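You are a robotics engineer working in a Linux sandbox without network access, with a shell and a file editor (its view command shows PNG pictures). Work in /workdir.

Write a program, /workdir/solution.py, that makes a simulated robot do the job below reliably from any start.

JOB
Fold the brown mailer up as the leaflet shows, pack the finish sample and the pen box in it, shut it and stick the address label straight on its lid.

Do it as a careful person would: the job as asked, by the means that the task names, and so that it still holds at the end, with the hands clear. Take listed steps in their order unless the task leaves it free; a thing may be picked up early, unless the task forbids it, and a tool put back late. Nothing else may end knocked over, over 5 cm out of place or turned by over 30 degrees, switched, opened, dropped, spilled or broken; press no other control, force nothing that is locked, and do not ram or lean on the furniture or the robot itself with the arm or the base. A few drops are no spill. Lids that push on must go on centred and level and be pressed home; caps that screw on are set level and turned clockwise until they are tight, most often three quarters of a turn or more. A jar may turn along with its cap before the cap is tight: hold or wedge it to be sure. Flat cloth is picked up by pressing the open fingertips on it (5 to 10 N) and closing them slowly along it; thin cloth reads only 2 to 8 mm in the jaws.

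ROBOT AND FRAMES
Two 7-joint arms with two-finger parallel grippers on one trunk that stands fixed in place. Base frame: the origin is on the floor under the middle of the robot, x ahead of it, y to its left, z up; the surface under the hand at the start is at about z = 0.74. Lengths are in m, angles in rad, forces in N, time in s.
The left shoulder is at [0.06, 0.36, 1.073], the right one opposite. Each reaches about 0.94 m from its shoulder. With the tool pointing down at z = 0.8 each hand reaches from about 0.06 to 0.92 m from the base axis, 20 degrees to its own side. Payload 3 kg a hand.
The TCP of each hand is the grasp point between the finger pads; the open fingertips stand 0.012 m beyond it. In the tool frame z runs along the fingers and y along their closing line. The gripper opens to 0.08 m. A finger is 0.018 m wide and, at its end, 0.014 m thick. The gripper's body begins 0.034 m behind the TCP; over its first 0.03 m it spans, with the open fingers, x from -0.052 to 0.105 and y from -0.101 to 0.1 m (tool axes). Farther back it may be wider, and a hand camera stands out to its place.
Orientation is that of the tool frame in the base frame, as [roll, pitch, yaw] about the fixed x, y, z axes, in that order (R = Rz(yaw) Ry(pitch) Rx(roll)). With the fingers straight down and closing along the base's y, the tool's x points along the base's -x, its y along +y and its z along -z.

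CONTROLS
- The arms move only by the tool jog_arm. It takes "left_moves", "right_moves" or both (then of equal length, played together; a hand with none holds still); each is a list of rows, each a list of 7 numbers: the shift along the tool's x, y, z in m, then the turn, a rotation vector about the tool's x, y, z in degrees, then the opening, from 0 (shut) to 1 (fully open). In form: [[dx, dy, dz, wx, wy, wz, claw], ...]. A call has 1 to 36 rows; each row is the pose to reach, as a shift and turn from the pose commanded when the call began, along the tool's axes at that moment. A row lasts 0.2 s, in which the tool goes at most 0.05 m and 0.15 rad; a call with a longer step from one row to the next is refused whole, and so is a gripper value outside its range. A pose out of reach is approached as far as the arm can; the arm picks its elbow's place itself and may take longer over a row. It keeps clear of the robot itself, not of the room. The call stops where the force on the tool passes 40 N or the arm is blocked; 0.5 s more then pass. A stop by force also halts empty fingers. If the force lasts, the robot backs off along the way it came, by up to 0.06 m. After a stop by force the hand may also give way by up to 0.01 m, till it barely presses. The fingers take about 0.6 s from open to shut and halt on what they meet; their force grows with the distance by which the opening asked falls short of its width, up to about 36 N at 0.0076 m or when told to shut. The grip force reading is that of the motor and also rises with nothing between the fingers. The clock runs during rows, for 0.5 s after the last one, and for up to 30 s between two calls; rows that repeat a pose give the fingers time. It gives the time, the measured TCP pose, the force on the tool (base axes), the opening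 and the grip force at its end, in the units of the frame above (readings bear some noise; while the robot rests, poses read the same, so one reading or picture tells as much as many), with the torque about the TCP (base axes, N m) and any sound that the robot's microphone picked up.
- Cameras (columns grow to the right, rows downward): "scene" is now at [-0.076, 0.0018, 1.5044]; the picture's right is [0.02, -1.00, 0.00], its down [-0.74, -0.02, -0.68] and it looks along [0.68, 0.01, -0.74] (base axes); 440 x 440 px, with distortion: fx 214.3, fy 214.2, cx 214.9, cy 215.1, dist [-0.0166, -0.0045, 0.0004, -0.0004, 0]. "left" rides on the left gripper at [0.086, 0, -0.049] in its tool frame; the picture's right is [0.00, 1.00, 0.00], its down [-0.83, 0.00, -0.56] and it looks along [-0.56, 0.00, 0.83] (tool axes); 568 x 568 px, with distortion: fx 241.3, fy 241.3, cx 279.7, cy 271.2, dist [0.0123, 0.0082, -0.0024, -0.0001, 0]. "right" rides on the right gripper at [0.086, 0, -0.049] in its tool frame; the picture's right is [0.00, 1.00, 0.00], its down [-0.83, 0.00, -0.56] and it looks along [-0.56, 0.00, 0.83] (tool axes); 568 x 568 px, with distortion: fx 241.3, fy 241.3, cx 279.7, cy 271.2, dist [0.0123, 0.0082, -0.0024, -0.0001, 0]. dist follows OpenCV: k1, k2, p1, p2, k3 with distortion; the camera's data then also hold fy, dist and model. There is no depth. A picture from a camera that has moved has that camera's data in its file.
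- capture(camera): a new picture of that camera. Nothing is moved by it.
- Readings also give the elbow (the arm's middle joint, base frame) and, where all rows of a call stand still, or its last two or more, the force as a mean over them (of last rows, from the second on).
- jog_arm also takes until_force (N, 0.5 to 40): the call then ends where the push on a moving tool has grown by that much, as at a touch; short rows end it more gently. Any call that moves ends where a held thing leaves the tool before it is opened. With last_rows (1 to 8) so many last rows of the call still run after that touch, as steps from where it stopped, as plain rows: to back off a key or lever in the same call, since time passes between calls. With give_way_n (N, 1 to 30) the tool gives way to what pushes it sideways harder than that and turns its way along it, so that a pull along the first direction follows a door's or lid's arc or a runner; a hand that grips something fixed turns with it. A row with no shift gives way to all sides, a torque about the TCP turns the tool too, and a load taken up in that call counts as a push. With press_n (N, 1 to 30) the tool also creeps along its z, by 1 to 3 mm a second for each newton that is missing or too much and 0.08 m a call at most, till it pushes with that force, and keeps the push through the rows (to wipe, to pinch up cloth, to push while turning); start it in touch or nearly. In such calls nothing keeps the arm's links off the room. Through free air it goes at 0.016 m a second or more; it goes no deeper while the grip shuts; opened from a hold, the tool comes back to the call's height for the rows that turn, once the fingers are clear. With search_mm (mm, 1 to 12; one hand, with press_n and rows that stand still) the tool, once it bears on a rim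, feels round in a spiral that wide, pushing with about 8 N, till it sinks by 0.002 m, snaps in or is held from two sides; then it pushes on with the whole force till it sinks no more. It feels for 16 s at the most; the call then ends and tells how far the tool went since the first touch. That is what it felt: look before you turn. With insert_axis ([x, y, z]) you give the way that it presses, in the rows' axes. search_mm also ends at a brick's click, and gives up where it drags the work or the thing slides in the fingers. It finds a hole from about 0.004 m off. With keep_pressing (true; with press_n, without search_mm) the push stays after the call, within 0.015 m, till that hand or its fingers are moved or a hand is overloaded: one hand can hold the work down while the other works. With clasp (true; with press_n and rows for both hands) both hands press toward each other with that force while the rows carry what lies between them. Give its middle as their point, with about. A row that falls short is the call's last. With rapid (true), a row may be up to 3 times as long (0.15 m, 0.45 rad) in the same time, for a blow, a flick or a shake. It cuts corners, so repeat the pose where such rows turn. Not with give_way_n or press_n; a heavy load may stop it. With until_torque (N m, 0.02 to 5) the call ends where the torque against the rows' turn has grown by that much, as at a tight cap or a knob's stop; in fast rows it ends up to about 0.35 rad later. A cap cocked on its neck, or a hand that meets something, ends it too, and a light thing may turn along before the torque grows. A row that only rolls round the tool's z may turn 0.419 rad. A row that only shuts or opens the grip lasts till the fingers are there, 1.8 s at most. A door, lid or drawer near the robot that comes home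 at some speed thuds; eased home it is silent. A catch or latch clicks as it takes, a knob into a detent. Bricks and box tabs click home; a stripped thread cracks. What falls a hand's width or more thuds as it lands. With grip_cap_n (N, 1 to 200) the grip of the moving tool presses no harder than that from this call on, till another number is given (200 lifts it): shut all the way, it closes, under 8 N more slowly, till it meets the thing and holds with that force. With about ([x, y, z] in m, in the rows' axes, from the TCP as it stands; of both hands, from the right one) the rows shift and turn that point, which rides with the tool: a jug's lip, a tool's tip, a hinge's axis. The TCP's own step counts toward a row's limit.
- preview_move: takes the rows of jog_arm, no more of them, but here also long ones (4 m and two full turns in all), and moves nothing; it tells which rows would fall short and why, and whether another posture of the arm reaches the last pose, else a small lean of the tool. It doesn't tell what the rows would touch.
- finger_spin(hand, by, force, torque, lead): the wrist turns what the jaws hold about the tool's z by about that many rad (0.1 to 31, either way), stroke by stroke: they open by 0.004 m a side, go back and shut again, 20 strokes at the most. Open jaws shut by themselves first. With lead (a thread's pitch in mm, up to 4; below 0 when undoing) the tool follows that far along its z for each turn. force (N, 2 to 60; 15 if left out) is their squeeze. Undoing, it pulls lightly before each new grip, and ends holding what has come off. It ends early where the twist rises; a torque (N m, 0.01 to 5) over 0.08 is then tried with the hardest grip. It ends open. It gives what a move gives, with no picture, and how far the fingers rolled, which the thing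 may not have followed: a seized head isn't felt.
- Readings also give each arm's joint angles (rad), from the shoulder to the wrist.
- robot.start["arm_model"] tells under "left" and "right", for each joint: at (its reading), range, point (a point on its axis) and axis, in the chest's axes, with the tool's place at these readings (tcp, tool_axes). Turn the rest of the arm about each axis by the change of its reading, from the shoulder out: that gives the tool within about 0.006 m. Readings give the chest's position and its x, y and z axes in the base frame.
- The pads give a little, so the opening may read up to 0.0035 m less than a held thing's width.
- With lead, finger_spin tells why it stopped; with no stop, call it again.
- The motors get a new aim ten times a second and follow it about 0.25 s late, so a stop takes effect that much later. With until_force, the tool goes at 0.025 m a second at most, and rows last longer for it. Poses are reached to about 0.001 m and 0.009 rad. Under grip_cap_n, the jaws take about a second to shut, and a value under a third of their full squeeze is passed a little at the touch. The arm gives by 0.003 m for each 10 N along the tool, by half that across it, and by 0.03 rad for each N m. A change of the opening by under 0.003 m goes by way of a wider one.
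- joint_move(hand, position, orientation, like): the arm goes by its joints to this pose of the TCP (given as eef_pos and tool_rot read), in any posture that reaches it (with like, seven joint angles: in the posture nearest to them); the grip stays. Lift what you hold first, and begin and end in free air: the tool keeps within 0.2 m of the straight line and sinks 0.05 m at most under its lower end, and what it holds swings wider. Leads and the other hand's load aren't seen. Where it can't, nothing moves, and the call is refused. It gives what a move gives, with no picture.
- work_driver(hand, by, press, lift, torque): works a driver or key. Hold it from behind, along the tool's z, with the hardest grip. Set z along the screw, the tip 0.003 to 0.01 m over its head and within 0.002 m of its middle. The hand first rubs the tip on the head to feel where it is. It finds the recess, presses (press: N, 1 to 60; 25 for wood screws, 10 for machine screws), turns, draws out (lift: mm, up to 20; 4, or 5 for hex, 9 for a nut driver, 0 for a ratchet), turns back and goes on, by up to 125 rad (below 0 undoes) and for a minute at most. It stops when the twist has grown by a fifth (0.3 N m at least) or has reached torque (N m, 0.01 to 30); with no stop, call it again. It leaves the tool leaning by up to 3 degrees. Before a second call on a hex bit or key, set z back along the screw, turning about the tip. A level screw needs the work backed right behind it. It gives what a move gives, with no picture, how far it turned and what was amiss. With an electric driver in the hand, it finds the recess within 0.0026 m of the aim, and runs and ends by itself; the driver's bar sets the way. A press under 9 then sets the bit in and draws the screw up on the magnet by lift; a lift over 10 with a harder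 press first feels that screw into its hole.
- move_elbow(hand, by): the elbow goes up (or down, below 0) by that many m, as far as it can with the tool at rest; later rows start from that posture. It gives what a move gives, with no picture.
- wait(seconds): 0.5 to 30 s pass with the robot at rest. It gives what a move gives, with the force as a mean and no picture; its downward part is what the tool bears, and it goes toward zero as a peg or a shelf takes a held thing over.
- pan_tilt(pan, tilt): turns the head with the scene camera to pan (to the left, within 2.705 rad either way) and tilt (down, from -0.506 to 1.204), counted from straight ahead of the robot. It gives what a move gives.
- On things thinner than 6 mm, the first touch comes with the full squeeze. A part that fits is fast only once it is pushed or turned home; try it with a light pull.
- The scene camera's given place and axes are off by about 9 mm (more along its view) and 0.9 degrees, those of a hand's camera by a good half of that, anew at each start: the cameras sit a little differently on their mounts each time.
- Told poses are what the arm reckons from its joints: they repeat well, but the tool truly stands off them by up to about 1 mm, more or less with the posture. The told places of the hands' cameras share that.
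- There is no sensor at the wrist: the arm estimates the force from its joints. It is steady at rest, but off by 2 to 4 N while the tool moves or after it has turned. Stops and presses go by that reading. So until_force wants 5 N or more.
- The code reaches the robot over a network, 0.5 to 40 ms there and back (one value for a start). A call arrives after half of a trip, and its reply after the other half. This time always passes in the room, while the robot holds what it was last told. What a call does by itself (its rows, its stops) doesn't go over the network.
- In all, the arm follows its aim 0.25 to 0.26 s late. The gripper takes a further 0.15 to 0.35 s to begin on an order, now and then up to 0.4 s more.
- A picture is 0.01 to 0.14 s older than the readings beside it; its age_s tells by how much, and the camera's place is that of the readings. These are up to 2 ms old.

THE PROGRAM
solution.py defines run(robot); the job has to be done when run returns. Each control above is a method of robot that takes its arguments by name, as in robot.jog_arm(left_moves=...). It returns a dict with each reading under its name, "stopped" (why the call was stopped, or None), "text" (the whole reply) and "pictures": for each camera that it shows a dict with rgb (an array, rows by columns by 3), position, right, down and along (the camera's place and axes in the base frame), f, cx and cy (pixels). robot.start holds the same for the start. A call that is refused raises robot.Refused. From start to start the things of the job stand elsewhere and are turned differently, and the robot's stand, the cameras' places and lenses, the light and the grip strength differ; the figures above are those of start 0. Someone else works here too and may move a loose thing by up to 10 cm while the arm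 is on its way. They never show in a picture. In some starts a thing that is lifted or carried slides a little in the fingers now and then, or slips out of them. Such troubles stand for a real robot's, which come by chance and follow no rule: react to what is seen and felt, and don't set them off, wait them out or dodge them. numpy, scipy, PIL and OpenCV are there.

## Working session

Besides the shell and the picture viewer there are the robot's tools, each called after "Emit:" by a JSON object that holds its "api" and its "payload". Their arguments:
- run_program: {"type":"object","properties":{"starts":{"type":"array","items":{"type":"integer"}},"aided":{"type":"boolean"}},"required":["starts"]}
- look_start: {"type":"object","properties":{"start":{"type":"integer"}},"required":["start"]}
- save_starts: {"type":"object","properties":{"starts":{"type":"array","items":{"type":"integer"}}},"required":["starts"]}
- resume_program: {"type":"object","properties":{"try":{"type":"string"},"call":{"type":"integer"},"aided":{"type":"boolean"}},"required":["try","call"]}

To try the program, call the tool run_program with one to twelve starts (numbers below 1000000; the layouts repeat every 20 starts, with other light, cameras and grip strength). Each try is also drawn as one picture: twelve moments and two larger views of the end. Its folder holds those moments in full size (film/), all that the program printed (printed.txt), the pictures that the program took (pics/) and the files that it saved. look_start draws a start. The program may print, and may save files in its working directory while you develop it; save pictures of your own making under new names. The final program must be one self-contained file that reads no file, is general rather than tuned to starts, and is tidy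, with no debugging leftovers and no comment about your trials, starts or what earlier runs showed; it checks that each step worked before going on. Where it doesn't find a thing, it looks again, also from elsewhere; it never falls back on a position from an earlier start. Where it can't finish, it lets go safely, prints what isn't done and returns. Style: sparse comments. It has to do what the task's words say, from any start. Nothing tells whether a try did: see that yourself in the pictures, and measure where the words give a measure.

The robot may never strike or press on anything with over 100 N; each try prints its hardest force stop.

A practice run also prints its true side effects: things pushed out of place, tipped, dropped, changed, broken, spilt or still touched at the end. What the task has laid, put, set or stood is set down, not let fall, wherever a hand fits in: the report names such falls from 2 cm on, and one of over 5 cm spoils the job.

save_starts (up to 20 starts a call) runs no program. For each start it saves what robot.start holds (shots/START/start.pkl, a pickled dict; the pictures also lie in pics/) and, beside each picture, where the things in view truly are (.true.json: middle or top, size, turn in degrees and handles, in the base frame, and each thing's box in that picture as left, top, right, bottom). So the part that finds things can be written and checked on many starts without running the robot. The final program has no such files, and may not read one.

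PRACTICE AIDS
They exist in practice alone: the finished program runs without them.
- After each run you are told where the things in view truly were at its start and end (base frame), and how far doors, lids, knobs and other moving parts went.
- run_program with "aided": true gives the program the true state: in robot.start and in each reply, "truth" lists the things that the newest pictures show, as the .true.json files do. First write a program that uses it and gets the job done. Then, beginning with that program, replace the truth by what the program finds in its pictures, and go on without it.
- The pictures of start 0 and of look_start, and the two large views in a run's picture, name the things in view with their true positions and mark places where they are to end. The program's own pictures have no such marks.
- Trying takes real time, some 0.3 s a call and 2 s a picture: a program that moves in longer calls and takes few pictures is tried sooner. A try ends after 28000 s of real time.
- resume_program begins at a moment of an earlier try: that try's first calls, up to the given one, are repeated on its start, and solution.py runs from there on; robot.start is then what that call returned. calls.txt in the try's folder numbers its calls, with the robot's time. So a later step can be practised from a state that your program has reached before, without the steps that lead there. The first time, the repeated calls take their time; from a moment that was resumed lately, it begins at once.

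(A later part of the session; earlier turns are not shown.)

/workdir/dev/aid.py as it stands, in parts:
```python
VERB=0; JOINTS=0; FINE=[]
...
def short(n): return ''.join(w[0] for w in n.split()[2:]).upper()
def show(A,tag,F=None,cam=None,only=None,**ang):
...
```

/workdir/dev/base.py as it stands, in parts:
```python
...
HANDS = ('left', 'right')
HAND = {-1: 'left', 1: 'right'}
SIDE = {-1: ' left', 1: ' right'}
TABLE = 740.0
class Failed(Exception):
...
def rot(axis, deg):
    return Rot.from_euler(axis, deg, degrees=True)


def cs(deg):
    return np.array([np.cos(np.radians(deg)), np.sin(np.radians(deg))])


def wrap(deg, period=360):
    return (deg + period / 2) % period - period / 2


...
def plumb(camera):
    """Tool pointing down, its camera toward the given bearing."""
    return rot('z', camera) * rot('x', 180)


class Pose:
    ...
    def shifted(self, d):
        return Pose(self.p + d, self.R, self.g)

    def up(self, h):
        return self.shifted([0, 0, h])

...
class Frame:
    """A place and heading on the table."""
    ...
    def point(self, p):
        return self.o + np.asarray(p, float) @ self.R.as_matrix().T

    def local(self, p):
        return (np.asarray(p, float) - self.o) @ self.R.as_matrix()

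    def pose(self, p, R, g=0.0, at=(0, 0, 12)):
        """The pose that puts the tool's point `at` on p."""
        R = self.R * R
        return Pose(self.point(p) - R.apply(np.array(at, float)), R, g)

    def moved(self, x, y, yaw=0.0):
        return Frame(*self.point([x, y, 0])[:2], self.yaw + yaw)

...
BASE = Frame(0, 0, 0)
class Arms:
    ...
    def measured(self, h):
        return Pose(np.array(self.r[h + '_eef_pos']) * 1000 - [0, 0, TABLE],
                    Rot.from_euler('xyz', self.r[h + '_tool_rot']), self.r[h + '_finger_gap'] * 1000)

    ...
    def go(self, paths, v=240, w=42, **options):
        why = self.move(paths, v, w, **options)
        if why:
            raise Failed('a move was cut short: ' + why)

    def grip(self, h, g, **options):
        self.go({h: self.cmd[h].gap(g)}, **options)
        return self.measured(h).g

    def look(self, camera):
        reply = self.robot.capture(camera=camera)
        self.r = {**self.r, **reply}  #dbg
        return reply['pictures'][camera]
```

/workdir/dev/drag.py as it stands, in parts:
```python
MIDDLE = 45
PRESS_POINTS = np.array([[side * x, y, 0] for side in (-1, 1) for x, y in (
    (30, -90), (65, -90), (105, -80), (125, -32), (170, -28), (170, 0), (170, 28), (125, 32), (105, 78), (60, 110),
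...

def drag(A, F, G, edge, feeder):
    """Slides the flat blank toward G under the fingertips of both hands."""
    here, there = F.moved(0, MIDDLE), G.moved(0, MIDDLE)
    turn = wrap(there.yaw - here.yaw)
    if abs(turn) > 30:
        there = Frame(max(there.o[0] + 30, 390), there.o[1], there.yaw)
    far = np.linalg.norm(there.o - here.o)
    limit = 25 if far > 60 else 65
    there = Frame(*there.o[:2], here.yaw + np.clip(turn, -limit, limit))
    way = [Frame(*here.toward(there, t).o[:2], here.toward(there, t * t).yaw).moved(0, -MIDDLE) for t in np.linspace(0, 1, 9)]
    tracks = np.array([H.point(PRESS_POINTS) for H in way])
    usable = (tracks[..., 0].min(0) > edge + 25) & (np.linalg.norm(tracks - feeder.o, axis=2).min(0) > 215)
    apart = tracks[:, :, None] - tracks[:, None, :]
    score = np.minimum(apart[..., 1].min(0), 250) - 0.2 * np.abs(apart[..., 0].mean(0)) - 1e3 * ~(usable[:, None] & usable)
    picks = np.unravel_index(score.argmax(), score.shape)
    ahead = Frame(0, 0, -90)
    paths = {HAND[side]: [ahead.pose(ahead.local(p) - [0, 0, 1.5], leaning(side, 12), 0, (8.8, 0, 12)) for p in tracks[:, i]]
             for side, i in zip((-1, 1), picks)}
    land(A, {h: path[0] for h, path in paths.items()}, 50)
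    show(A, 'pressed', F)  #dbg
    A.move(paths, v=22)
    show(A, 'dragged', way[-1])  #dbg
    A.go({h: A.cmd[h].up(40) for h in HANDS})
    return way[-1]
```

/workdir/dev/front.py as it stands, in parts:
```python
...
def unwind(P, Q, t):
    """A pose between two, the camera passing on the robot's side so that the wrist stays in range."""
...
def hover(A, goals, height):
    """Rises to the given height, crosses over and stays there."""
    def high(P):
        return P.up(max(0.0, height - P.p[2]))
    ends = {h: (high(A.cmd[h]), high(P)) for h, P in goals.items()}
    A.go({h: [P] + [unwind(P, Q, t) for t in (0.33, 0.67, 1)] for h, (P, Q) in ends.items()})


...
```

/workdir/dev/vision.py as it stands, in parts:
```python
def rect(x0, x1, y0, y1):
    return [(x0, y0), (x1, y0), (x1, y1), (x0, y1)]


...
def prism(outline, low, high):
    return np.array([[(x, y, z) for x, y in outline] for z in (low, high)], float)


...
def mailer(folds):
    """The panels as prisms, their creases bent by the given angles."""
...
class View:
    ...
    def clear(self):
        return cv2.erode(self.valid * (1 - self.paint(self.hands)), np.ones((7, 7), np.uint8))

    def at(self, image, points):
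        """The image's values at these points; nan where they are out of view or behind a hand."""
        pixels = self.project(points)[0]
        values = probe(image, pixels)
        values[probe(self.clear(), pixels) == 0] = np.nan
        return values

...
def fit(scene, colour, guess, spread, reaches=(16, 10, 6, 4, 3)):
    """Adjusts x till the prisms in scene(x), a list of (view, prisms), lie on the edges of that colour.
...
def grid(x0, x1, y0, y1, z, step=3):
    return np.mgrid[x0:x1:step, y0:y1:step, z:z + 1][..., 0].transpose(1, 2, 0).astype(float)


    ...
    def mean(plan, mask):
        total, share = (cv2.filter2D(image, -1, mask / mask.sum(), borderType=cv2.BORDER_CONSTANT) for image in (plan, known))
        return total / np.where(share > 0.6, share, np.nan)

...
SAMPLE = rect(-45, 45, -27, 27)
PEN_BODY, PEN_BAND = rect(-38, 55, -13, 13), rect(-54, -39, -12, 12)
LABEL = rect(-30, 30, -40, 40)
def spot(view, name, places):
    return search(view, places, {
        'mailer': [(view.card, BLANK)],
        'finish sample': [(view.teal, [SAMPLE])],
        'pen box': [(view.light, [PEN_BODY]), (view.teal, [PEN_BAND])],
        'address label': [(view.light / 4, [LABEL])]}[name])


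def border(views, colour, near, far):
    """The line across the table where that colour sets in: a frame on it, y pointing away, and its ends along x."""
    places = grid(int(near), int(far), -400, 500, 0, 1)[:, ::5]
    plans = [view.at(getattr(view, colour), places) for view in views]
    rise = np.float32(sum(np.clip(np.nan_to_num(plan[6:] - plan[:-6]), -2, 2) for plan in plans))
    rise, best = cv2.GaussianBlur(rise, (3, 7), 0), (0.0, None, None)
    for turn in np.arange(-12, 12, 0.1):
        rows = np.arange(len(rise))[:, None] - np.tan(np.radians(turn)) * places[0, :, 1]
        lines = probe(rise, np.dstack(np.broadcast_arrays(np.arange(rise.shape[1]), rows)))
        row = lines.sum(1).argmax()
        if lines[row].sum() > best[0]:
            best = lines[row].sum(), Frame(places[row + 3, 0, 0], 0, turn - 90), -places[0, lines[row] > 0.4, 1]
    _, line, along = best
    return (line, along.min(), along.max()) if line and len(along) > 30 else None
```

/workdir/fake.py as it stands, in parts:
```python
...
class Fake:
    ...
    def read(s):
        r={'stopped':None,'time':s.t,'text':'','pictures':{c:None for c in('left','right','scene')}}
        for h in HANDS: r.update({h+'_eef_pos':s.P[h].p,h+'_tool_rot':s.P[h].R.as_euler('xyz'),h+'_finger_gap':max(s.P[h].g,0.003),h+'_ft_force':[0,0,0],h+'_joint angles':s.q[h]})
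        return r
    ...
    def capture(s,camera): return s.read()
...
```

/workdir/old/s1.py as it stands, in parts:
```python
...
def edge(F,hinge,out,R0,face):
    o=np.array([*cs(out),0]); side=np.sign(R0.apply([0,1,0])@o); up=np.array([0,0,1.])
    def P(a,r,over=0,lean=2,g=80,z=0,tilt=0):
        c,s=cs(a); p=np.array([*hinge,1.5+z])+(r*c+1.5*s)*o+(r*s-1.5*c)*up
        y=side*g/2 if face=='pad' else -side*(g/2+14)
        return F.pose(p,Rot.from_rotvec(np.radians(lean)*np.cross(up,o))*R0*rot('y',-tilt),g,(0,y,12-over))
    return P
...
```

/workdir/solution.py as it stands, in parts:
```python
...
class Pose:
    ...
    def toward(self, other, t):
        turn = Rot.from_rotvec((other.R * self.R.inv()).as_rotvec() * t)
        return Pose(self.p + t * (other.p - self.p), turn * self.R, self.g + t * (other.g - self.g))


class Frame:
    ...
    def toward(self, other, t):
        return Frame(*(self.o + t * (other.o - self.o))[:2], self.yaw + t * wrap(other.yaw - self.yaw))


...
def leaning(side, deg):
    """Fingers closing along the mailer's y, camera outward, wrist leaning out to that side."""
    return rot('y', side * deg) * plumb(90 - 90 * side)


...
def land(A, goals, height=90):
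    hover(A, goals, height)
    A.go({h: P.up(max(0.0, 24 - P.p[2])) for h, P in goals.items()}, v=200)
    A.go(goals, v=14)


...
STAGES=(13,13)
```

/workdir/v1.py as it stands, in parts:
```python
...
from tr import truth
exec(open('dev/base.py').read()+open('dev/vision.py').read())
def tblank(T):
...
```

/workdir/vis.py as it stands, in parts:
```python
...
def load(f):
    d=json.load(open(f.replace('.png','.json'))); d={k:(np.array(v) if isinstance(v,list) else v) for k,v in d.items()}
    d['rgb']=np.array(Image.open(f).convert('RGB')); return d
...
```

View /workdir/pics/a.png

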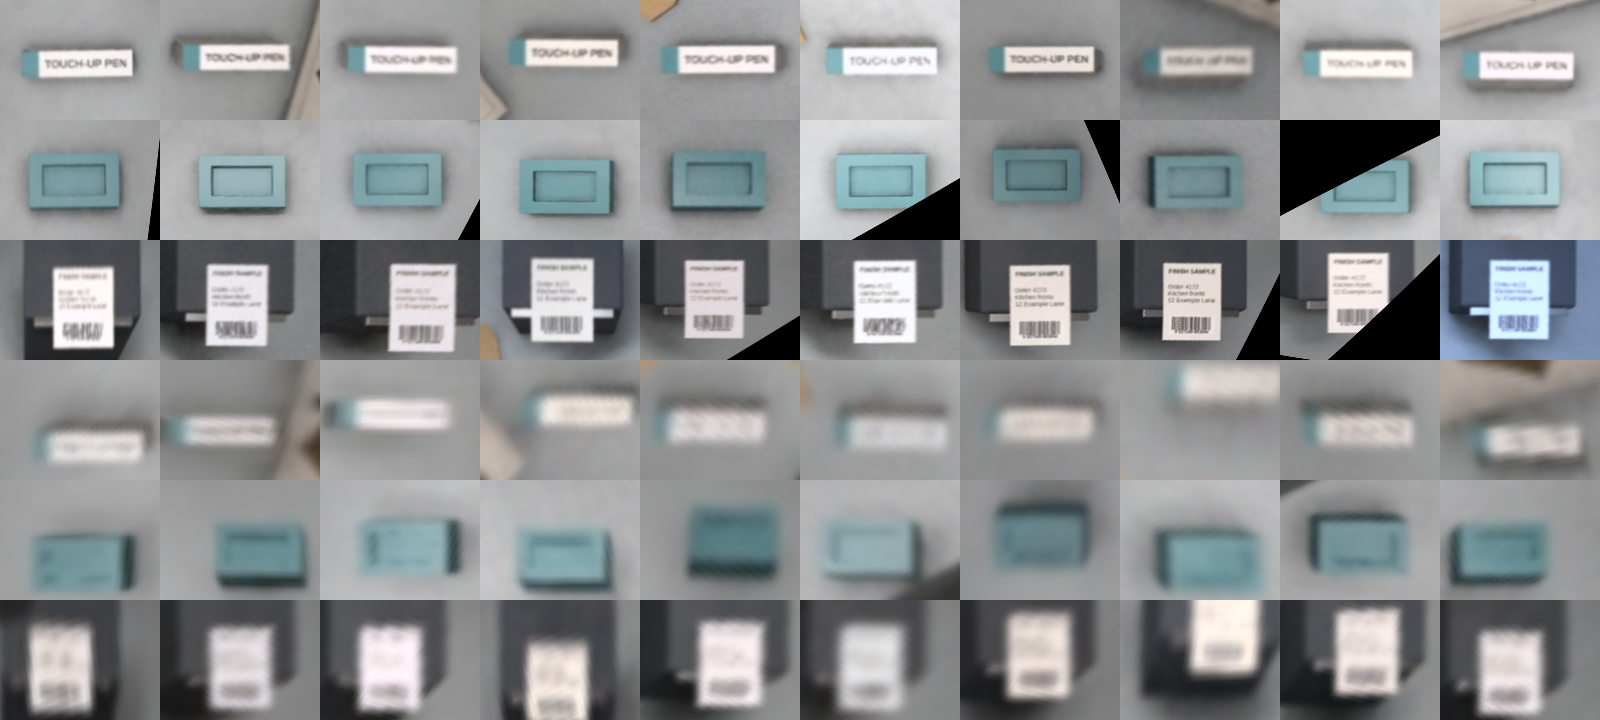

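```bash
cd /workdir && python - <<'E'
s=open('dev/vision.py').read()
i=s.index('def border(')
s=s[:i]+'''def table_edge(views):
    """How far ahead the light table top begins."""
    places = grid(165, 460, -250, 350, 0, 1)[:, ::5]
    plans = np.hstack([view.at(view.light, places) for view in views])
    rise = np.clip(np.nan_to_num(plans[6:] - plans[:-6]), -2, 2).sum(1)
    if rise.max() < 30:
        raise Failed("the table's edge was not found")
    near = np.abs(np.arange(len(rise)) - rise.argmax()) < 6
    return np.average(places[3:-3, 0, 0], weights=rise ** 2 * near)
'''
open('dev/vision.py','w').write(s)
E
cat > dev/cell.py <<'E'


CAMERAS = (*HANDS, 'scene')
MIDDLE = 45
LOOKS = {'finish sample': ('teal', prism(SAMPLE, -17, 0)),
         'pen box': ('light', prism(PEN_BODY, -0.1, 0)),
         'address label': ('light', prism(LABEL, -0.1, 0))}


class Cell(Arms):
    """The arms, their cameras and what they know of the table: F is the mailer's base, `folds` its creases."""

    def __init__(self, robot):
        super().__init__(robot)
        self.mount = {camera: np.zeros(8) for camera in CAMERAS}
        self.grey = {camera: np.ones(3) for camera in CAMERAS}
        self.F = self.edge = self.feeder = self.pile = None
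        self.folds = {}

    def limbs(self, h):
        """Fingers, palm, camera, wrist and forearm, each as the corners of a solid."""
        P = self.measured(h)
        boxes = [(-10, 10, side * P.g / 2, side * (P.g / 2 + 22), -34, 12) for side in SIDE]
        boxes += [(-52, 32, -103, 103, -70, -34), (30, 105, -45, 45, -100, -34), (-65, 65, -80, 80, -280, -70)]
        solids = [P.p + P.R.apply(prism(rect(*box[:4]), *box[4:]).reshape(-1, 3)) for box in boxes]
        elbow = np.array(self.r[h + '_elbow']) * 1000 - [0, 0, TABLE]
        return solids + [np.r_[solids[-1][:4], elbow + 90 * np.r_[np.eye(3), -np.eye(3)]]]

    def see(self, camera):
        hidden = [s for h in HANDS for s in self.limbs(h)[:6 if camera == 'scene' else 3 if camera == h else 5]]
        return View(self.look(camera), self.mount[camera], self.grey[camera], hidden)

    def balance(self, camera, views, places):
        """Takes the table's colour as that camera's grey and returns the views corrected by it."""
        colours = np.concatenate([view.at(view.rgb, places).reshape(-1, 3) for view in views])
        colours = colours[np.isfinite(colours[:, 0])] + 1
        if len(colours) > 50:
            self.grey[camera] = self.grey[camera] * np.median(colours / colours.mean(1, keepdims=True), 0)
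        return [View(view.picture, view.mount, self.grey[camera], view.hands) for view in views]

    def match(self, views, F, reaches=(14, 9, 6, 4, 3)):
        """Fits the mailer and its bent creases to the views; returns how much of its outline agrees."""
        def scene(x):
            prisms = [F.moved(*x[:3]).point(p) for p in mailer(dict(zip(self.folds, x[3:])))]
            return [(view, prisms) for view in views]

        x, doubt, share = fit(scene, 'card', [0, 0, 0, *self.folds.values()], [15, 15, 6] + [5] * len(self.folds), reaches)
        return share, F.moved(*x[:3]), dict(zip(self.folds, x[3:]))

    def locate(self, cameras=HANDS):
        views = [self.see(camera) for camera in cameras]
        share, F, folds = self.match(views, self.F)
        if share < 0.75 and not self.folds:
            x, y = self.F.o[:2].astype(int)
            found = [spot(view, 'mailer', grid(x - 420, x + 420, y - 420, y + 420, 3)) for view in views + [self.see('scene')]]
            share, F, folds = max((self.match(views, G or F, (24, 14, 9, 6, 4, 3)) for _, G in found), key=lambda m: m[0])
        if share < 0.5:
            raise Failed('the mailer is not where it should be')
        self.F, self.seen = F, folds
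        return F

    def outline(self, view, name, place, top):
        """Fits a thing whose top is at that height to a view; returns the share of its outline found, and its place."""
        colour, shape = LOOKS[name]
        x, _, share = fit(lambda x: [(view, [place.moved(*x).point(shape + [0, 0, top])])], colour, [0, 0, 0], [10, 10, 10], (8, 5, 4, 3))
        return share, place.moved(*x)


def find_blank(A):
    for _ in range(2):
        view, = A.balance('scene', [A.see('scene')], grid(370, 660, -500, 500, 0, 6))
        score, F = spot(view, 'mailer', grid(100, 940, -600, 600, 3))
        if score > 0.3:
            return view, F
        hover(A, {HAND[side]: Pose([520, -side * 450, 260], plumb(180), 80) for side in HAND}, 260)
    raise Failed('the flat mailer was not found')


def survey(A):
    """Finds the flat blank and, from views of it, how the three cameras really sit; then the table's edge."""
    flat = mailer({})
    for _ in range(3):
        overview, F = find_blank(A)
        middle, views = F.point([0, MIDDLE, 0]), {h: [] for h in HANDS}
        for ahead, aside, turn in ((0, 170, 80), (-40, 130, -45)):
            goals = {HAND[side]: Pose([max(middle[0], 480) + ahead, middle[1] - side * aside, 230], plumb(180 + side * turn), 80)
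                     for side in HAND}
            hover(A, goals, 230)
            for h in HANDS:
                views[h].append(A.see(h))
        table = grid(370, 660, -500, 500, 0, 6)
        table = table[np.linalg.norm(table - middle, axis=2) > 240][None]
        views = {h: A.balance(h, views[h], table) for h in HANDS}

        def scene(x):
            for h, mount in zip(HANDS, x[3:].reshape(2, 8)):
                for view in views[h]:
                    view.mount = mount
            return [(view, [F.moved(*x[:3]).point(p) for p in flat]) for h in HANDS for view in views[h]]

        x, _, share = fit(scene, 'card', [0] * 3 + 2 * ([0] * 7 + [-0.5]), [25, 25, 6] + 2 * [4, 4, 8, 0.5, 0.5, 0.5, 0.3, 0.5],
                          (30, 20, 14, 9, 6, 4, 3))
        print('survey %.2f' % share, x.round(1).tolist())  #dbg
        if share > 0.8:
            break
    else:
        raise Failed('the views of the flat mailer do not agree')
    A.F = F.moved(*x[:3])
    A.mount.update(zip(HANDS, x[3:].reshape(2, 8)))

    def from_head(mount):
        overview.mount = mount
        return [(overview, [A.F.point(p) for p in flat])]

    guess = np.r_[overview.axes @ (A.F.o - F.o), np.zeros(5)]
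    A.mount['scene'] = overview.mount = fit(from_head, 'card', guess, [8, 8, 16, 0.8, 0.8, 0.8, 0.3, 0.3], (24, 16, 12, 10))[0]
    A.edge = table_edge([overview, *views['left'], *views['right']])
    A.places = {name: spot(overview, name, zone(A, name))[1] for name in LOOKS}


def zone(A, name):
    """Where to look for a thing."""
    return grid(300, 860, -700, 0, 75) if name == 'address label' else grid(int(A.edge), int(A.edge) + 520, -150, 660, 17)


def facing(I):
    """The same place, its x pointing where the left hand's camera can stand."""
    return I.moved(0, 0, 180) if abs(wrap(I.yaw - 185)) > 90 else I


def find(A, name, top=17):
    """Brings a hand over the thing and returns its exact place; looks around where it is not at the last known one."""
    side = 1 if name == 'address label' else -1
    h, place = HAND[side], A.places[name]
    lookouts = [(520, 300), (520, 520), (520, 80), (680, 300)]
    for _ in range(7):
        if not place:
            if not lookouts:
                break
            x, y = lookouts.pop(0)
            hover(A, {h: Pose([x, -side * y, 280], plumb(180), 80)}, 280)
            score, place = max((spot(A.see(camera), name, zone(A, name)) for camera in (h, 'scene')), key=lambda s: s[0])
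            place = place if score > 0.25 else None
            continue
        x, y = place.o[:2].astype(int)
        if side > 0:
            hover(A, {h: Pose([max(x, 520), y, 170], plumb(100), 80)}, 170)
        else:
            hover(A, {h: Pose([np.clip(x, 380, A.edge + 330), y, 110], plumb(facing(place).yaw), 80)}, 110)
        view = A.see(h)
        score, near = spot(view, name, grid(x - 190, x + 190, y - 190, y + 190, top))
        share, near = A.outline(view, name, near, top) if score > 0.25 else (0, None)
        print(name, '%.2f %.2f' % (score, share), end=' '); verify(A, name, near, view)  #dbg
        if share > 0.6 and np.linalg.norm(near.o - place.o) < 35:
            A.places[name] = near
            return near
        place = near if near and np.linalg.norm(near.o - place.o) > 15 else None
    raise Failed('the %s was not found' % name)
E
cat > dev/pack.py <<'E'


DEPTH = 410


def pull_near(A, name):
    """Slides a thing that lies by the leaflet forward under the fingertips, so that the hand has room; returns its place."""
    for _ in range(3):
        place = find(A, name)
        excess = place.o[0] + np.abs(cs(place.yaw)) @ [45, 101] - (A.edge + DEPTH + 17)
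        if excess < 0:
            break
        P = BASE.pose(place.o + [0, 0, 14.5], rot('y', -12) * plumb(180), 0, (8.8, 0, 12))
        hover(A, {'left': P.shifted([-60, 0, 0])}, 70)
        A.go({'left': [P.up(50), P.up(8)]}, v=120)
        A.go({'left': P}, v=14)
        A.move({'left': P.shifted([-excess - 20, 0, 0])}, v=22)
        A.go({'left': A.cmd['left'].up(50)})
    return place


def pick(A, P, width):
    """Takes what lies at P; tells whether it is as wide as it should be, and lets go if not."""
    hover(A, {'left': P}, 70)
    if not A.move({'left': P}, v=50) and abs(A.grip('left', 0) - width) < 5:
        return True
    let_go(A, width)
    return False


def let_go(A, width):
    A.grip('left', width + 16)
    A.go({'left': A.cmd['left'].up(70)}, v=150)


def holds(A, width):
    return abs(A.measured('left').g - width) < 5


def transfer(A, P, Q, width):
    """Carries a thing from P to Q and sets it down there."""
    if pick(A, P, width):
        start = A.cmd['left'].up(max(30, Q.p[2] - P.p[2] + 12))
        above = Q.up(start.p[2] - Q.p[2])
        A.move({'left': [start] + [unwind(start, above, t) for t in (0.5, 1)] + [Q.up(10)]}, v=150)
        show(A, 'carried')  #dbg
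        if holds(A, width):
            A.move({'left': A.cmd['left'].up(Q.p[2] - A.cmd['left'].p[2])}, v=18)
        let_go(A, width)


def pile_up(A):
    """Lays the sample where the mailer will not sweep, and the pen box across it: they go into the box as one."""
    spare = Frame(max(A.edge + 320, 585), 465, 180)
    for _ in range(6):
        S = facing(pull_near(A, 'finish sample'))
        pen = A.places['pen box']
        stacked = pen and np.linalg.norm(pen.o - S.o) < 45
        if S.o[0] < spare.o[0] - 15 or S.o[1] < spare.o[1] - 40:
            pen = find(A, 'pen box', 34) if stacked else pull_near(A, 'pen box') if not pen or np.linalg.norm(pen.o - spare.o) < 150 else pen
            if stacked or np.linalg.norm(pen.o - spare.o) < 125:
                aside = max((spare.moved(x, y) for x, y in ((170, 0), (0, 150), (130, 130))), key=lambda G: np.linalg.norm(G.o - S.o))
                transfer(A, facing(pen).pose([0, 0, 23 if stacked else 6], plumb(0), 60), aside.pose([0, 0, 6.5], plumb(0)), 25)
                A.places['pen box'] = aside
                continue
            transfer(A, S.pose([0, 0, 6], plumb(0), 80), spare.pose([0, 0, 6.5], plumb(0)), 53)
            A.places['finish sample'] = spare
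            continue
        seat = facing(S.moved(-20, 0, 90))
        pen = find(A, 'pen box', 34) if stacked else pull_near(A, 'pen box')
        if (np.abs(seat.local(pen.o)) < [8, 5, 1]).all() and abs(wrap(pen.yaw - seat.yaw, 180)) < 7:
            return S
        transfer(A, facing(pen).pose([0, 0, 23 if stacked else 6], plumb(0), 60), seat.pose([0, 0, 24], plumb(0)), 25)
        A.places['pen box'] = seat
    raise Failed('the pen box could not be laid on the finish sample')


def pack(A, F, sample):
    pick(A, facing(sample).pose([15, 0, 7], plumb(0), 80), 53)
    P = F.pose([0, -11, 19], plumb(-90))
    aside = F.R.apply([-190, -15, 0])
    A.go({'left': A.cmd['left'].up(85)}, v=100)
    A.go({'left': [unwind(A.cmd['left'], P.up(62).shifted(aside), t) for t in (0.5, 1)] + [P.up(62).shifted(F.R.apply([0, -15, 0]))]}, v=150)
    show(A, 'above', F, 'left')  #dbg
    A.go({'left': [P.up(h).shifted(F.R.apply([0, -4, 0])) for h in (60, 25)]}, v=60)
    A.go({'left': P.up(10)}, v=100)
    A.go({'left': P}, v=20)
    let_go(A, 53)
    show(A, 'packed', F, 'left')  #dbg
E
python - <<'E'
s=open('/workdir/dev/drag.py').read()
s=s.replace("MIDDLE = 45\n","\n\n").replace("def drag(A, F, G, edge, feeder):","def drag(A, F, G):")
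s=s.replace("    usable = (tracks[..., 0].min(0) > edge + 25) & (np.linalg.norm(tracks - feeder.o, axis=2).min(0) > 215)\n",
"""    usable = (tracks[..., 0].min(0) > A.edge + 25) & (tracks[..., 0].max(0) < A.edge + DEPTH - 85)
    usable &= np.linalg.norm(tracks - A.places['address label'].point([0, 43, 0]), axis=2).min(0) > 215
""")
s=s.replace("""    A.go({h: A.cmd[h].up(40) for h in HANDS})
    return way[-1]
""","""    A.F = way[-1]


def overlook(A):
    """Both hands look down on the flat blank."""
    x, y, _ = A.F.point([0, MIDDLE, 0])
    hover(A, {HAND[side]: Pose([max(x, 380), y - side * 130, 130], plumb(180 + side * 80)) for side in HAND}, 50)
    return A.locate()


def align(A):
    """Slides the blank till it lies square, its front wall over the table's edge."""
    G = Frame(A.edge + 70, 80, -90)
    for _ in range(9):
        F = overlook(A)
        if (np.abs(G.local(F.o)) < [15, 4.5, 1]).all() and abs(wrap(F.yaw - G.yaw)) < 3:
            return
        drag(A, F, G)
    raise Failed('the flat mailer could not be slid into place')
""")
open('/workdir/dev/drag.py','w').write(s)
E
cat > dev/aid2.py <<'E'


import pickle,base64,zlib
def tnow(A):
    return {t['name'][13:]:t['now'] for t in A.r.get('truth',[]) if 'now' in t}
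TN={'front':'front wall','back':'back wall','lid':'lid','flap':'tuck flap',**{a+' '+s:s+' '+b for s in HANDS for a,b in(('front ear','front ear'),('back ear','back ear'),('wing','lid wing'),('outer','outer wall'),('ridge','wall top'),('inner','inner wall'))}}
DUMP=1; ND=[0]
def dump(A,kind,views,**k):
    if DUMP: ND[0]+=1; pickle.dump(dict(kind=kind,t=A.r['time'],views=[(v.picture,v.mount,v.grey_,v.hands) for v in views],truth=dict(FRESH),**k),open('d%02d.pkl'%ND[0],'wb'))
FRESH={}
def ft(F): return (*F.o[:2],F.yaw)
def verify(A,name,I,view):
    t=FRESH.get(name); dump(A,name,[view],I=I and ft(I))
    print('(%.0f %.0f %.0f)'%ft(I) if I else None,'err %.1f %.1f %.1f'%(*(I.o[:2]-np.array(t['centre'][:2])*1000),wrap(I.yaw-t['yaw'],180)) if t and I else '')
class View(View):
    def __init__(s,p,m,g,h=()): s.grey_=g; super().__init__(p,m,g,h)
class Cell(Cell):
    def move(s,*a,**k): FRESH.clear(); return super().move(*a,**k)
    def see(s,c):
        v=super().see(c); FRESH.update({t['name']:t for t in s.r.get('truth',[])}); return v
    def match(s,views,F,*a,**k):
        r=super().match(views,F,*a,**k); dump(s,'mailer',views,F=ft(F),folds=dict(s.folds)); G=r[1]
        o='loc#%d t=%.0f %.2f d(%.1f %.1f %.1f)'%(ND[0],s.r['time'],r[0],*F.local(G.o)[:2],G.yaw-F.yaw); t=FRESH.get('brown mailer')
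        if t: o+=' err(%.1f %.1f %.1f)'%(*-G.local(np.array(t['centre'])*1000)[:2],wrap(G.yaw-t['yaw']))
        for n,a in r[2].items():
            t=FRESH.get('brown mailer '+TN[n],{}).get('now')
            if abs(a-s.folds[n])>7 or t is not None and abs(t-a)>7: o+=' %s=%.0f'%(short('b m '+TN[n]),a)+('/%.0f'%t if t is not None else '')
        print(o); return r
STATE=None; STAGES=(0,99)
def enc(v): return ('F',*ft(v)) if isinstance(v,Frame) else ('P',v.p,v.R.as_rotvec(),v.g) if isinstance(v,Pose) else {k:enc(x) for k,x in v.items()} if isinstance(v,dict) else v
def dec(v): return {k:dec(x) for k,x in v.items()} if isinstance(v,dict) else v if not isinstance(v,tuple) else Frame(*v[1:]) if v[0]=='F' else Pose(v[1],Rot.from_rotvec(v[2]),v[3])
def trial(robot):
    global VERB; VERB=1; A=Cell(robot)
    if STATE: A.__dict__.update(dec(pickle.loads(zlib.decompress(base64.b64decode(STATE)))))
    for i,step in enumerate([s for _,ss in JOB for s in ss]+[None]):
        if i<STAGES[0]: continue
        open('state%d.txt'%i,'w').write(base64.b64encode(zlib.compress(pickle.dumps(enc({k:v for k,v in A.__dict__.items() if k not in('robot','r')})))).decode())
        print('== s%d t=%.1f'%(i,A.r['time']))
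        if i>STAGES[1] or not step: break
        step(A)
def run(robot):
    try: trial(robot)
    except Failed as e:
        print('FAILED',str(e)[:90])
        for c in('scene','left','right'): robot.capture(camera=c)
E
cat > dev/main.py <<'E'


def prepare(A):
    find(A, 'address label', 75)
    pile_up(A)


JOB = (('finding the things', (survey, prepare)), ('folding the mailer', (align,)))
E
cat > b.sh <<'E'
#!/bin/bash
# b.sh first last [RUN_startN] : development build; with a run, for resuming it at stage `first`
cd /workdir/dev; cat base.py aid.py vision.py cell.py drag.py front.py sides.py pack.py close.py label.py main.py aid2.py > ../solution.py; cd ..
echo "STAGES=($1,$2)" >> solution.py
if [ -n "$3" ]; then d=$(ls -d runs/$3* | head -1); echo "STATE='$(cat $(find $d -name state$1.txt))'" >> solution.py
t=$(grep "^== s$1 " $d/printed.txt | sed 's/.*t=//'); echo $d; grep " $t s" $d/calls.txt; fi
python -m py_compile solution.py
E
chmod +x b.sh; ./b.sh 0 2
```

```text
  File "<stdin>", line 20
    """Slides the blank till it lies square, its front wall over the table's edge."""
                                                                          ^
SyntaxError: unterminated string literal (detected at line 20)
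```

Emit:
{"api": "run_program", "payload": {"starts": [16,19,3], "aided": true}}

```text
start 16: the program crashed; ended at 0 s after 0 calls; force stops 0; side effects: none; picture: runs/070_start16/film.png
truly, at the start (base frame, m): brown mailer middle [0.455, 0.114, 0.741], turned -66.0 degrees; finish sample middle [0.369, 0.372, 0.748], turned 56.0 degrees; brown mailer inside top [0.458, 0.116, 0.743], turned -66.0 degrees; pen box middle [0.522, 0.359, 0.748], turned -124.0 degrees; address label middle [0.426, -0.245, 0.815], turned -100.0 degrees; leaflet middle [0.815, 0.008, 0.873], turned -94.0 degrees; brown mailer left lid wing middle [0.563, 0.265, 0.741], turned to 0.0 degrees (shut 90.0, open 0.0); brown mailer left back ear middle [0.485, 0.24, 0.741], turned to 0.0 degrees (shut 90.0, open 0.0); brown mailer right inner wall middle [0.528, -0.048, 0.741], turned to -0.0 degrees (shut 90.0, open 0.0); brown mailer left inner wall middle [0.382, 0.276, 0.741], turned to -0.0 degrees (shut 90.0, open 0.0); brown mailer right back ear middle [0.569, 0.053, 0.741], turned to 0.0 degrees (shut 90.0, open 0.0); brown mailer right wall top middle [0.514, -0.019, 0.741], turned to -0.0 degrees (shut 90.0, open 0.0); brown mailer right lid wing middle [0.64, 0.094, 0.741], turned to 0.0 degrees (shut 90.0, open 0.0); brown mailer left wall top middle [0.395, 0.247, 0.741], turned to -0.0 degrees (shut 90.0, open 0.0); brown mailer right outer wall middle [0.501, 0.011, 0.741], turned to -0.0 degrees (shut 90.0, open 0.0); brown mailer left outer wall middle [0.408, 0.217, 0.741], turned to -0.0 degrees (shut 90.0, open 0.0)
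truly, at the end (base frame, m): brown mailer middle [0.455, 0.114, 0.741], turned -66.0 degrees; finish sample middle [0.369, 0.372, 0.748], turned 56.0 degrees; brown mailer inside top [0.458, 0.116, 0.743], turned -66.0 degrees; pen box middle [0.522, 0.359, 0.748], turned -124.0 degrees; address label middle [0.426, -0.245, 0.815], turned -100.0 degrees; leaflet middle [0.815, 0.008, 0.873], turned -94.0 degrees; brown mailer left lid wing middle [0.563, 0.265, 0.741], turned to 0.0 degrees (shut 90.0, open 0.0); brown mailer left back ear middle [0.485, 0.24, 0.741], turned to 0.0 degrees (shut 90.0, open 0.0); brown mailer right inner wall middle [0.528, -0.048, 0.741], turned to -0.0 degrees (shut 90.0, open 0.0); brown mailer left inner wall middle [0.382, 0.276, 0.741], turned to -0.0 degrees (shut 90.0, open 0.0); brown mailer right back ear middle [0.569, 0.053, 0.741], turned to 0.0 degrees (shut 90.0, open 0.0); brown mailer right wall top middle [0.514, -0.019, 0.741], turned to -0.0 degrees (shut 90.0, open 0.0); brown mailer right lid wing middle [0.64, 0.094, 0.741], turned to 0.0 degrees (shut 90.0, open 0.0); brown mailer left wall top middle [0.395, 0.247, 0.741], turned to -0.0 degrees (shut 90.0, open 0.0); brown mailer right outer wall middle [0.501, 0.011, 0.741], turned to -0.0 degrees (shut 90.0, open 0.0); brown mailer left outer wall middle [0.408, 0.217, 0.741], turned to -0.0 degrees (shut 90.0, open 0.0)
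truly, parts that move: brown mailer left lid wing turns from 90 (shut) to 0 (open) degrees: 0 at the start, 0 to 0 on the way, 0 at the end; brown mailer left back ear turns from 90 (shut) to 0 (open) degrees: 0 at the start, 0 to 0 on the way, 0 at the end; brown mailer right inner wall turns from 90 (shut) to 0 (open) degrees: -0 at the start, -0 to -0 on the way, -0 at the end; brown mailer left inner wall turns from 90 (shut) to 0 (open) degrees: -0 at the start, -0 to -0 on the way, -0 at the end; brown mailer right back ear turns from 90 (shut) to 0 (open) degrees: 0 at the start, 0 to 0 on the way, 0 at the end; brown mailer right wall top turns from 90 (shut) to 0 (open) degrees: -0 at the start, -0 to -0 on the way, -0 at the end; brown mailer right lid wing turns from 90 (shut) to 0 (open) degrees: 0 at the start, 0 to 0 on the way, 0 at the end; brown mailer left wall top turns from 90 (shut) to 0 (open) degrees: -0 at the start, -0 to -0 on the way, -0 at the end
Traceback (most recent call last):
  File "solution.py", line 1178, in <module>
    JOB = (('finding the things', (survey, prepare)), ('folding the mailer', (align,)))
                                                                              ^^^^^
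NameError: name 'align' is not defined

start 19: the program crashed; ended at 0 s after 0 calls; force stops 0; side effects: none; picture: runs/070_start19/film.png
truly, at the start (base frame, m): brown mailer middle [0.569, -0.123, 0.741], turned 18.0 degrees; finish sample middle [0.577, 0.19, 0.748], turned -26.0 degrees; brown mailer inside top [0.568, -0.119, 0.743], turned 18.0 degrees; pen box middle [0.731, 0.111, 0.748], turned -107.0 degrees; address label middle [0.599, -0.408, 0.815], turned -67.0 degrees; brown mailer right lid wing middle [0.607, 0.059, 0.741], turned to 0.0 degrees (shut 90.0, open 0.0); brown mailer tuck flap middle [0.495, 0.101, 0.741], turned to -0.0 degrees (shut 90.0, open 0.0); brown mailer lid middle [0.519, 0.029, 0.741], turned to -0.0 degrees (shut 90.0, open 0.0); brown mailer right back ear middle [0.641, -0.015, 0.741], turned to 0.0 degrees (shut 90.0, open 0.0); label feeder middle [0.639, -0.391, 0.777], turned -67.0 degrees; brown mailer back wall middle [0.543, -0.046, 0.741], turned to -0.0 degrees (shut 90.0, open 0.0); brown mailer left lid wing middle [0.43, 0.0, 0.741], turned to 0.0 degrees (shut 90.0, open 0.0); brown mailer right outer wall middle [0.676, -0.088, 0.741], turned to -0.0 degrees (shut 90.0, open 0.0); leaflet middle [0.881, -0.007, 0.873], turned -91.0 degrees; brown mailer right wall top middle [0.707, -0.077, 0.741], turned to -0.0 degrees (shut 90.0, open 0.0); brown mailer right inner wall middle [0.738, -0.067, 0.741], turned to -0.0 degrees (shut 90.0, open 0.0)
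truly, at the end (base frame, m): brown mailer middle [0.569, -0.123, 0.741], turned 18.0 degrees; finish sample middle [0.577, 0.19, 0.748], turned -26.0 degrees; brown mailer inside top [0.568, -0.119, 0.743], turned 18.0 degrees; pen box middle [0.731, 0.111, 0.748], turned -107.0 degrees; address label middle [0.599, -0.408, 0.815], turned -67.0 degrees; brown mailer right lid wing middle [0.607, 0.059, 0.741], turned to 0.0 degrees (shut 90.0, open 0.0); brown mailer tuck flap middle [0.495, 0.101, 0.741], turned to -0.0 degrees (shut 90.0, open 0.0); brown mailer lid middle [0.519, 0.029, 0.741], turned to -0.0 degrees (shut 90.0, open 0.0); brown mailer right back ear middle [0.641, -0.015, 0.741], turned to 0.0 degrees (shut 90.0, open 0.0); label feeder middle [0.639, -0.391, 0.777], turned -67.0 degrees; brown mailer back wall middle [0.543, -0.046, 0.741], turned to -0.0 degrees (shut 90.0, open 0.0); brown mailer left lid wing middle [0.43, 0.0, 0.741], turned to 0.0 degrees (shut 90.0, open 0.0); brown mailer right outer wall middle [0.676, -0.088, 0.741], turned to -0.0 degrees (shut 90.0, open 0.0); leaflet middle [0.881, -0.007, 0.873], turned -91.0 degrees; brown mailer right wall top middle [0.707, -0.077, 0.741], turned to -0.0 degrees (shut 90.0, open 0.0); brown mailer right inner wall middle [0.738, -0.067, 0.741], turned to -0.0 degrees (shut 90.0, open 0.0)
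truly, parts that move: brown mailer right lid wing turns from 90 (shut) to 0 (open) degrees: 0 at the start, 0 to 0 on the way, 0 at the end; brown mailer tuck flap turns from 90 (shut) to 0 (open) degrees: -0 at the start, -0 to -0 on the way, -0 at the end; brown mailer lid turns from 90 (shut) to 0 (open) degrees: -0 at the start, -0 to -0 on the way, -0 at the end; brown mailer right back ear turns from 90 (shut) to 0 (open) degrees: 0 at the start, 0 to 0 on the way, 0 at the end; brown mailer back wall turns from 90 (shut) to 0 (open) degrees: -0 at the start, -0 to -0 on the way, -0 at the end; brown mailer left lid wing turns from 90 (shut) to 0 (open) degrees: 0 at the start, 0 to 0 on the way, 0 at the end; brown mailer right outer wall turns from 90 (shut) to 0 (open) degrees: -0 at the start, -0 to -0 on the way, -0 at the end; brown mailer right wall top turns from 90 (shut) to 0 (open) degrees: -0 at the start, -0 to -0 on the way, -0 at the end
Traceback (most recent call last):
  File "solution.py", line 1178, in <module>
    JOB = (('finding the things', (survey, prepare)), ('folding the mailer', (align,)))
                                                                              ^^^^^
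NameError: name 'align' is not defined

start 3: the program crashed; ended at 0 s after 0 calls; force stops 0; side effects: none; picture: runs/070_start3/film.png
truly, at the start (base frame, m): brown mailer middle [0.578, 0.047, 0.741], turned 73.0 degrees; finish sample middle [0.655, 0.292, 0.748], turned -96.0 degrees; brown mailer inside top [0.574, 0.048, 0.743], turned 73.0 degrees; pen box middle [0.418, 0.286, 0.748], turned -141.0 degrees; address label middle [0.437, -0.31, 0.815], turned -84.0 degrees; brown mailer left inner wall middle [0.526, -0.123, 0.741], turned to -0.0 degrees (shut 90.0, open 0.0); brown mailer left wall top middle [0.536, -0.093, 0.741], turned to -0.0 degrees (shut 90.0, open 0.0); brown mailer left outer wall middle [0.545, -0.061, 0.741], turned to -0.0 degrees (shut 90.0, open 0.0); brown mailer left back ear middle [0.472, -0.028, 0.741], turned to 0.0 degrees (shut 90.0, open 0.0); brown mailer right lid wing middle [0.451, 0.183, 0.741], turned to 0.0 degrees (shut 90.0, open 0.0); brown mailer left front ear middle [0.624, -0.074, 0.741], turned to -0.0 degrees (shut 90.0, open 0.0); brown mailer right back ear middle [0.532, 0.168, 0.741], turned to 0.0 degrees (shut 90.0, open 0.0); label feeder middle [0.479, -0.305, 0.777], turned -84.0 degrees; brown mailer left lid wing middle [0.397, 0.004, 0.741], turned to 0.0 degrees (shut 90.0, open 0.0); brown mailer lid middle [0.424, 0.094, 0.741], turned to -0.0 degrees (shut 90.0, open 0.0); brown mailer back wall middle [0.5, 0.071, 0.741], turned to -0.0 degrees (shut 90.0, open 0.0)
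truly, at the end (base frame, m): brown mailer middle [0.578, 0.047, 0.741], turned 73.0 degrees; finish sample middle [0.655, 0.292, 0.748], turned -96.0 degrees; brown mailer inside top [0.574, 0.048, 0.743], turned 73.0 degrees; pen box middle [0.418, 0.286, 0.748], turned -141.0 degrees; address label middle [0.437, -0.31, 0.815], turned -84.0 degrees; brown mailer left inner wall middle [0.526, -0.123, 0.741], turned to -0.0 degrees (shut 90.0, open 0.0); brown mailer left wall top middle [0.536, -0.093, 0.741], turned to -0.0 degrees (shut 90.0, open 0.0); brown mailer left outer wall middle [0.545, -0.061, 0.741], turned to -0.0 degrees (shut 90.0, open 0.0); brown mailer left back ear middle [0.472, -0.028, 0.741], turned to 0.0 degrees (shut 90.0, open 0.0); brown mailer right lid wing middle [0.451, 0.183, 0.741], turned to 0.0 degrees (shut 90.0, open 0.0); brown mailer left front ear middle [0.624, -0.074, 0.741], turned to -0.0 degrees (shut 90.0, open 0.0); brown mailer right back ear middle [0.532, 0.168, 0.741], turned to 0.0 degrees (shut 90.0, open 0.0); label feeder middle [0.479, -0.305, 0.777], turned -84.0 degrees; brown mailer left lid wing middle [0.397, 0.004, 0.741], turned to 0.0 degrees (shut 90.0, open 0.0); brown mailer lid middle [0.424, 0.094, 0.741], turned to -0.0 degrees (shut 90.0, open 0.0); brown mailer back wall middle [0.5, 0.071, 0.741], turned to -0.0 degrees (shut 90.0, open 0.0)
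truly, parts that move: brown mailer left inner wall turns from 90 (shut) to 0 (open) degrees: -0 at the start, -0 to -0 on the way, -0 at the end; brown mailer left wall top turns from 90 (shut) to 0 (open) degrees: -0 at the start, -0 to -0 on the way, -0 at the end; brown mailer left outer wall turns from 90 (shut) to 0 (open) degrees: -0 at the start, -0 to -0 on the way, -0 at the end; brown mailer left back ear turns from 90 (shut) to 0 (open) degrees: 0 at the start, 0 to 0 on the way, 0 at the end; brown mailer right lid wing turns from 90 (shut) to 0 (open) degrees: 0 at the start, 0 to 0 on the way, 0 at the end; brown mailer left front ear turns from 90 (shut) to 0 (open) degrees: -0 at the start, -0 to -0 on the way, -0 at the end; brown mailer right back ear turns from 90 (shut) to 0 (open) degrees: 0 at the start, 0 to 0 on the way, 0 at the end; brown mailer left lid wing turns from 90 (shut) to 0 (open) degrees: 0 at the start, 0 to 0 on the way, 0 at the end
Traceback (most recent call last):
  File "solution.py", line 1178, in <module>
    JOB = (('finding the things', (survey, prepare)), ('folding the mailer', (align,)))
                                                                              ^^^^^
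NameError: name 'align' is not defined
```

```bash
cd /workdir && cat > dev/drag.py <<'E'


PRESS_POINTS = np.array([[side * x, y, 0] for side in (-1, 1) for x, y in (
    (30, -90), (65, -90), (105, -80), (125, -32), (170, -28), (170, 0), (170, 28), (125, 32), (105, 78), (60, 110),
    (85, 145), (100, 172), (50, 190), (15, 195), (40, 235), (60, -45), (60, 0), (60, 55), (110, 0), (20, 150))], float)


def drag(A, F, G):
    """Slides the flat blank toward G under the fingertips of both hands."""
    here, there = F.moved(0, MIDDLE), G.moved(0, MIDDLE)
    turn = wrap(there.yaw - here.yaw)
    if abs(turn) > 30:
        there = Frame(max(there.o[0] + 30, 390), there.o[1], there.yaw)
    far = np.linalg.norm(there.o - here.o)
    limit = 25 if far > 60 else 65
    there = Frame(*there.o[:2], here.yaw + np.clip(turn, -limit, limit))
    way = [Frame(*here.toward(there, t).o[:2], here.toward(there, t * t).yaw).moved(0, -MIDDLE) for t in np.linspace(0, 1, 9)]
    tracks = np.array([H.point(PRESS_POINTS) for H in way])
    usable = (tracks[..., 0].min(0) > A.edge + 25) & (tracks[..., 0].max(0) < A.edge + DEPTH - 85)
    usable &= np.linalg.norm(tracks - A.places['address label'].point([0, 43, 0]), axis=2).min(0) > 215
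    apart = tracks[:, :, None] - tracks[:, None, :]
    score = np.minimum(apart[..., 1].min(0), 250) - 0.2 * np.abs(apart[..., 0].mean(0)) - 1e3 * ~(usable[:, None] & usable)
    picks = np.unravel_index(score.argmax(), score.shape)
    ahead = Frame(0, 0, -90)
    paths = {HAND[side]: [ahead.pose(ahead.local(p) - [0, 0, 1.5], leaning(side, 12), 0, (8.8, 0, 12)) for p in tracks[:, i]]
             for side, i in zip((-1, 1), picks)}
    land(A, {h: path[0] for h, path in paths.items()}, 50)
    A.move(paths, v=22)
    show(A, 'dragged %.0f' % score.max(), way[-1])  #dbg
    A.F = way[-1]


def overlook(A):
    """Both hands look down on the flat blank."""
    x, y, _ = A.F.point([0, MIDDLE, 0])
    hover(A, {HAND[side]: Pose([max(x, 380), y - side * 130, 130], plumb(180 + side * 80)) for side in HAND}, 50)
    return A.locate()


def align(A):
    """Slides the blank till it lies square, its front wall over the table's edge."""
    G = Frame(A.edge + 70, 80, -90)
    for _ in range(9):
        F = overlook(A)
        if (np.abs(G.local(F.o)) < [15, 4.5, 1]).all() and abs(wrap(F.yaw - G.yaw)) < 3:
            return
        drag(A, F, G)
    raise Failed('the flat mailer could not be slid into place')
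E
cat > names.py <<'E'
import ast,builtins,sys
t=ast.parse(open(sys.argv[1] if len(sys.argv)>1 else 'solution.py').read())
d=set(dir(builtins))
for n in ast.walk(t):
    if isinstance(n,(ast.FunctionDef,ast.ClassDef)): d.add(n.name)
    elif isinstance(n,ast.Name) and not isinstance(n.ctx,ast.Load): d.add(n.id)
    elif isinstance(n,ast.arg): d.add(n.arg)
    elif isinstance(n,ast.alias): d.add(n.asname or n.name)
    elif isinstance(n,ast.ExceptHandler): d.add(n.name)
u={n.id for n in ast.walk(t) if isinstance(n,ast.Name)}-d
if u: print('UNDEFINED',u)
E
echo "python names.py" >> b.sh; ./b.sh 0 2; python - <<'E'
import pickle,time
S=pickle.load(open('/workdir/shots/16/start.pkl','rb'))
G={}; exec(open('/workdir/solution.py').read(),G); G['DUMP']=0
class R:
    start=S
    def jog_arm(s,**k): return S
    def capture(s,camera): return S
import os; os.chdir('/tmp'); t=time.time(); G['run'](R()); print(time.time()-t)
E
```

```text
== s0 t=0.0
survey 0.97 [-12.1, -25.5, 0.1, 0.4, -2.0, 10.3, -0.3, -0.4, -0.0, 0.0, -0.6, -0.4, 0.1, 6.2, 0.3, 0.5, 0.1, 0.0, -0.5]
== s1 t=0.0
address label 0.17 0.00 None 
address label 0.17 0.00 None 
address label 0.17 0.00 None 
address label 0.17 0.00 None 
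FAILED the address label was not found
8.94834041595459
```

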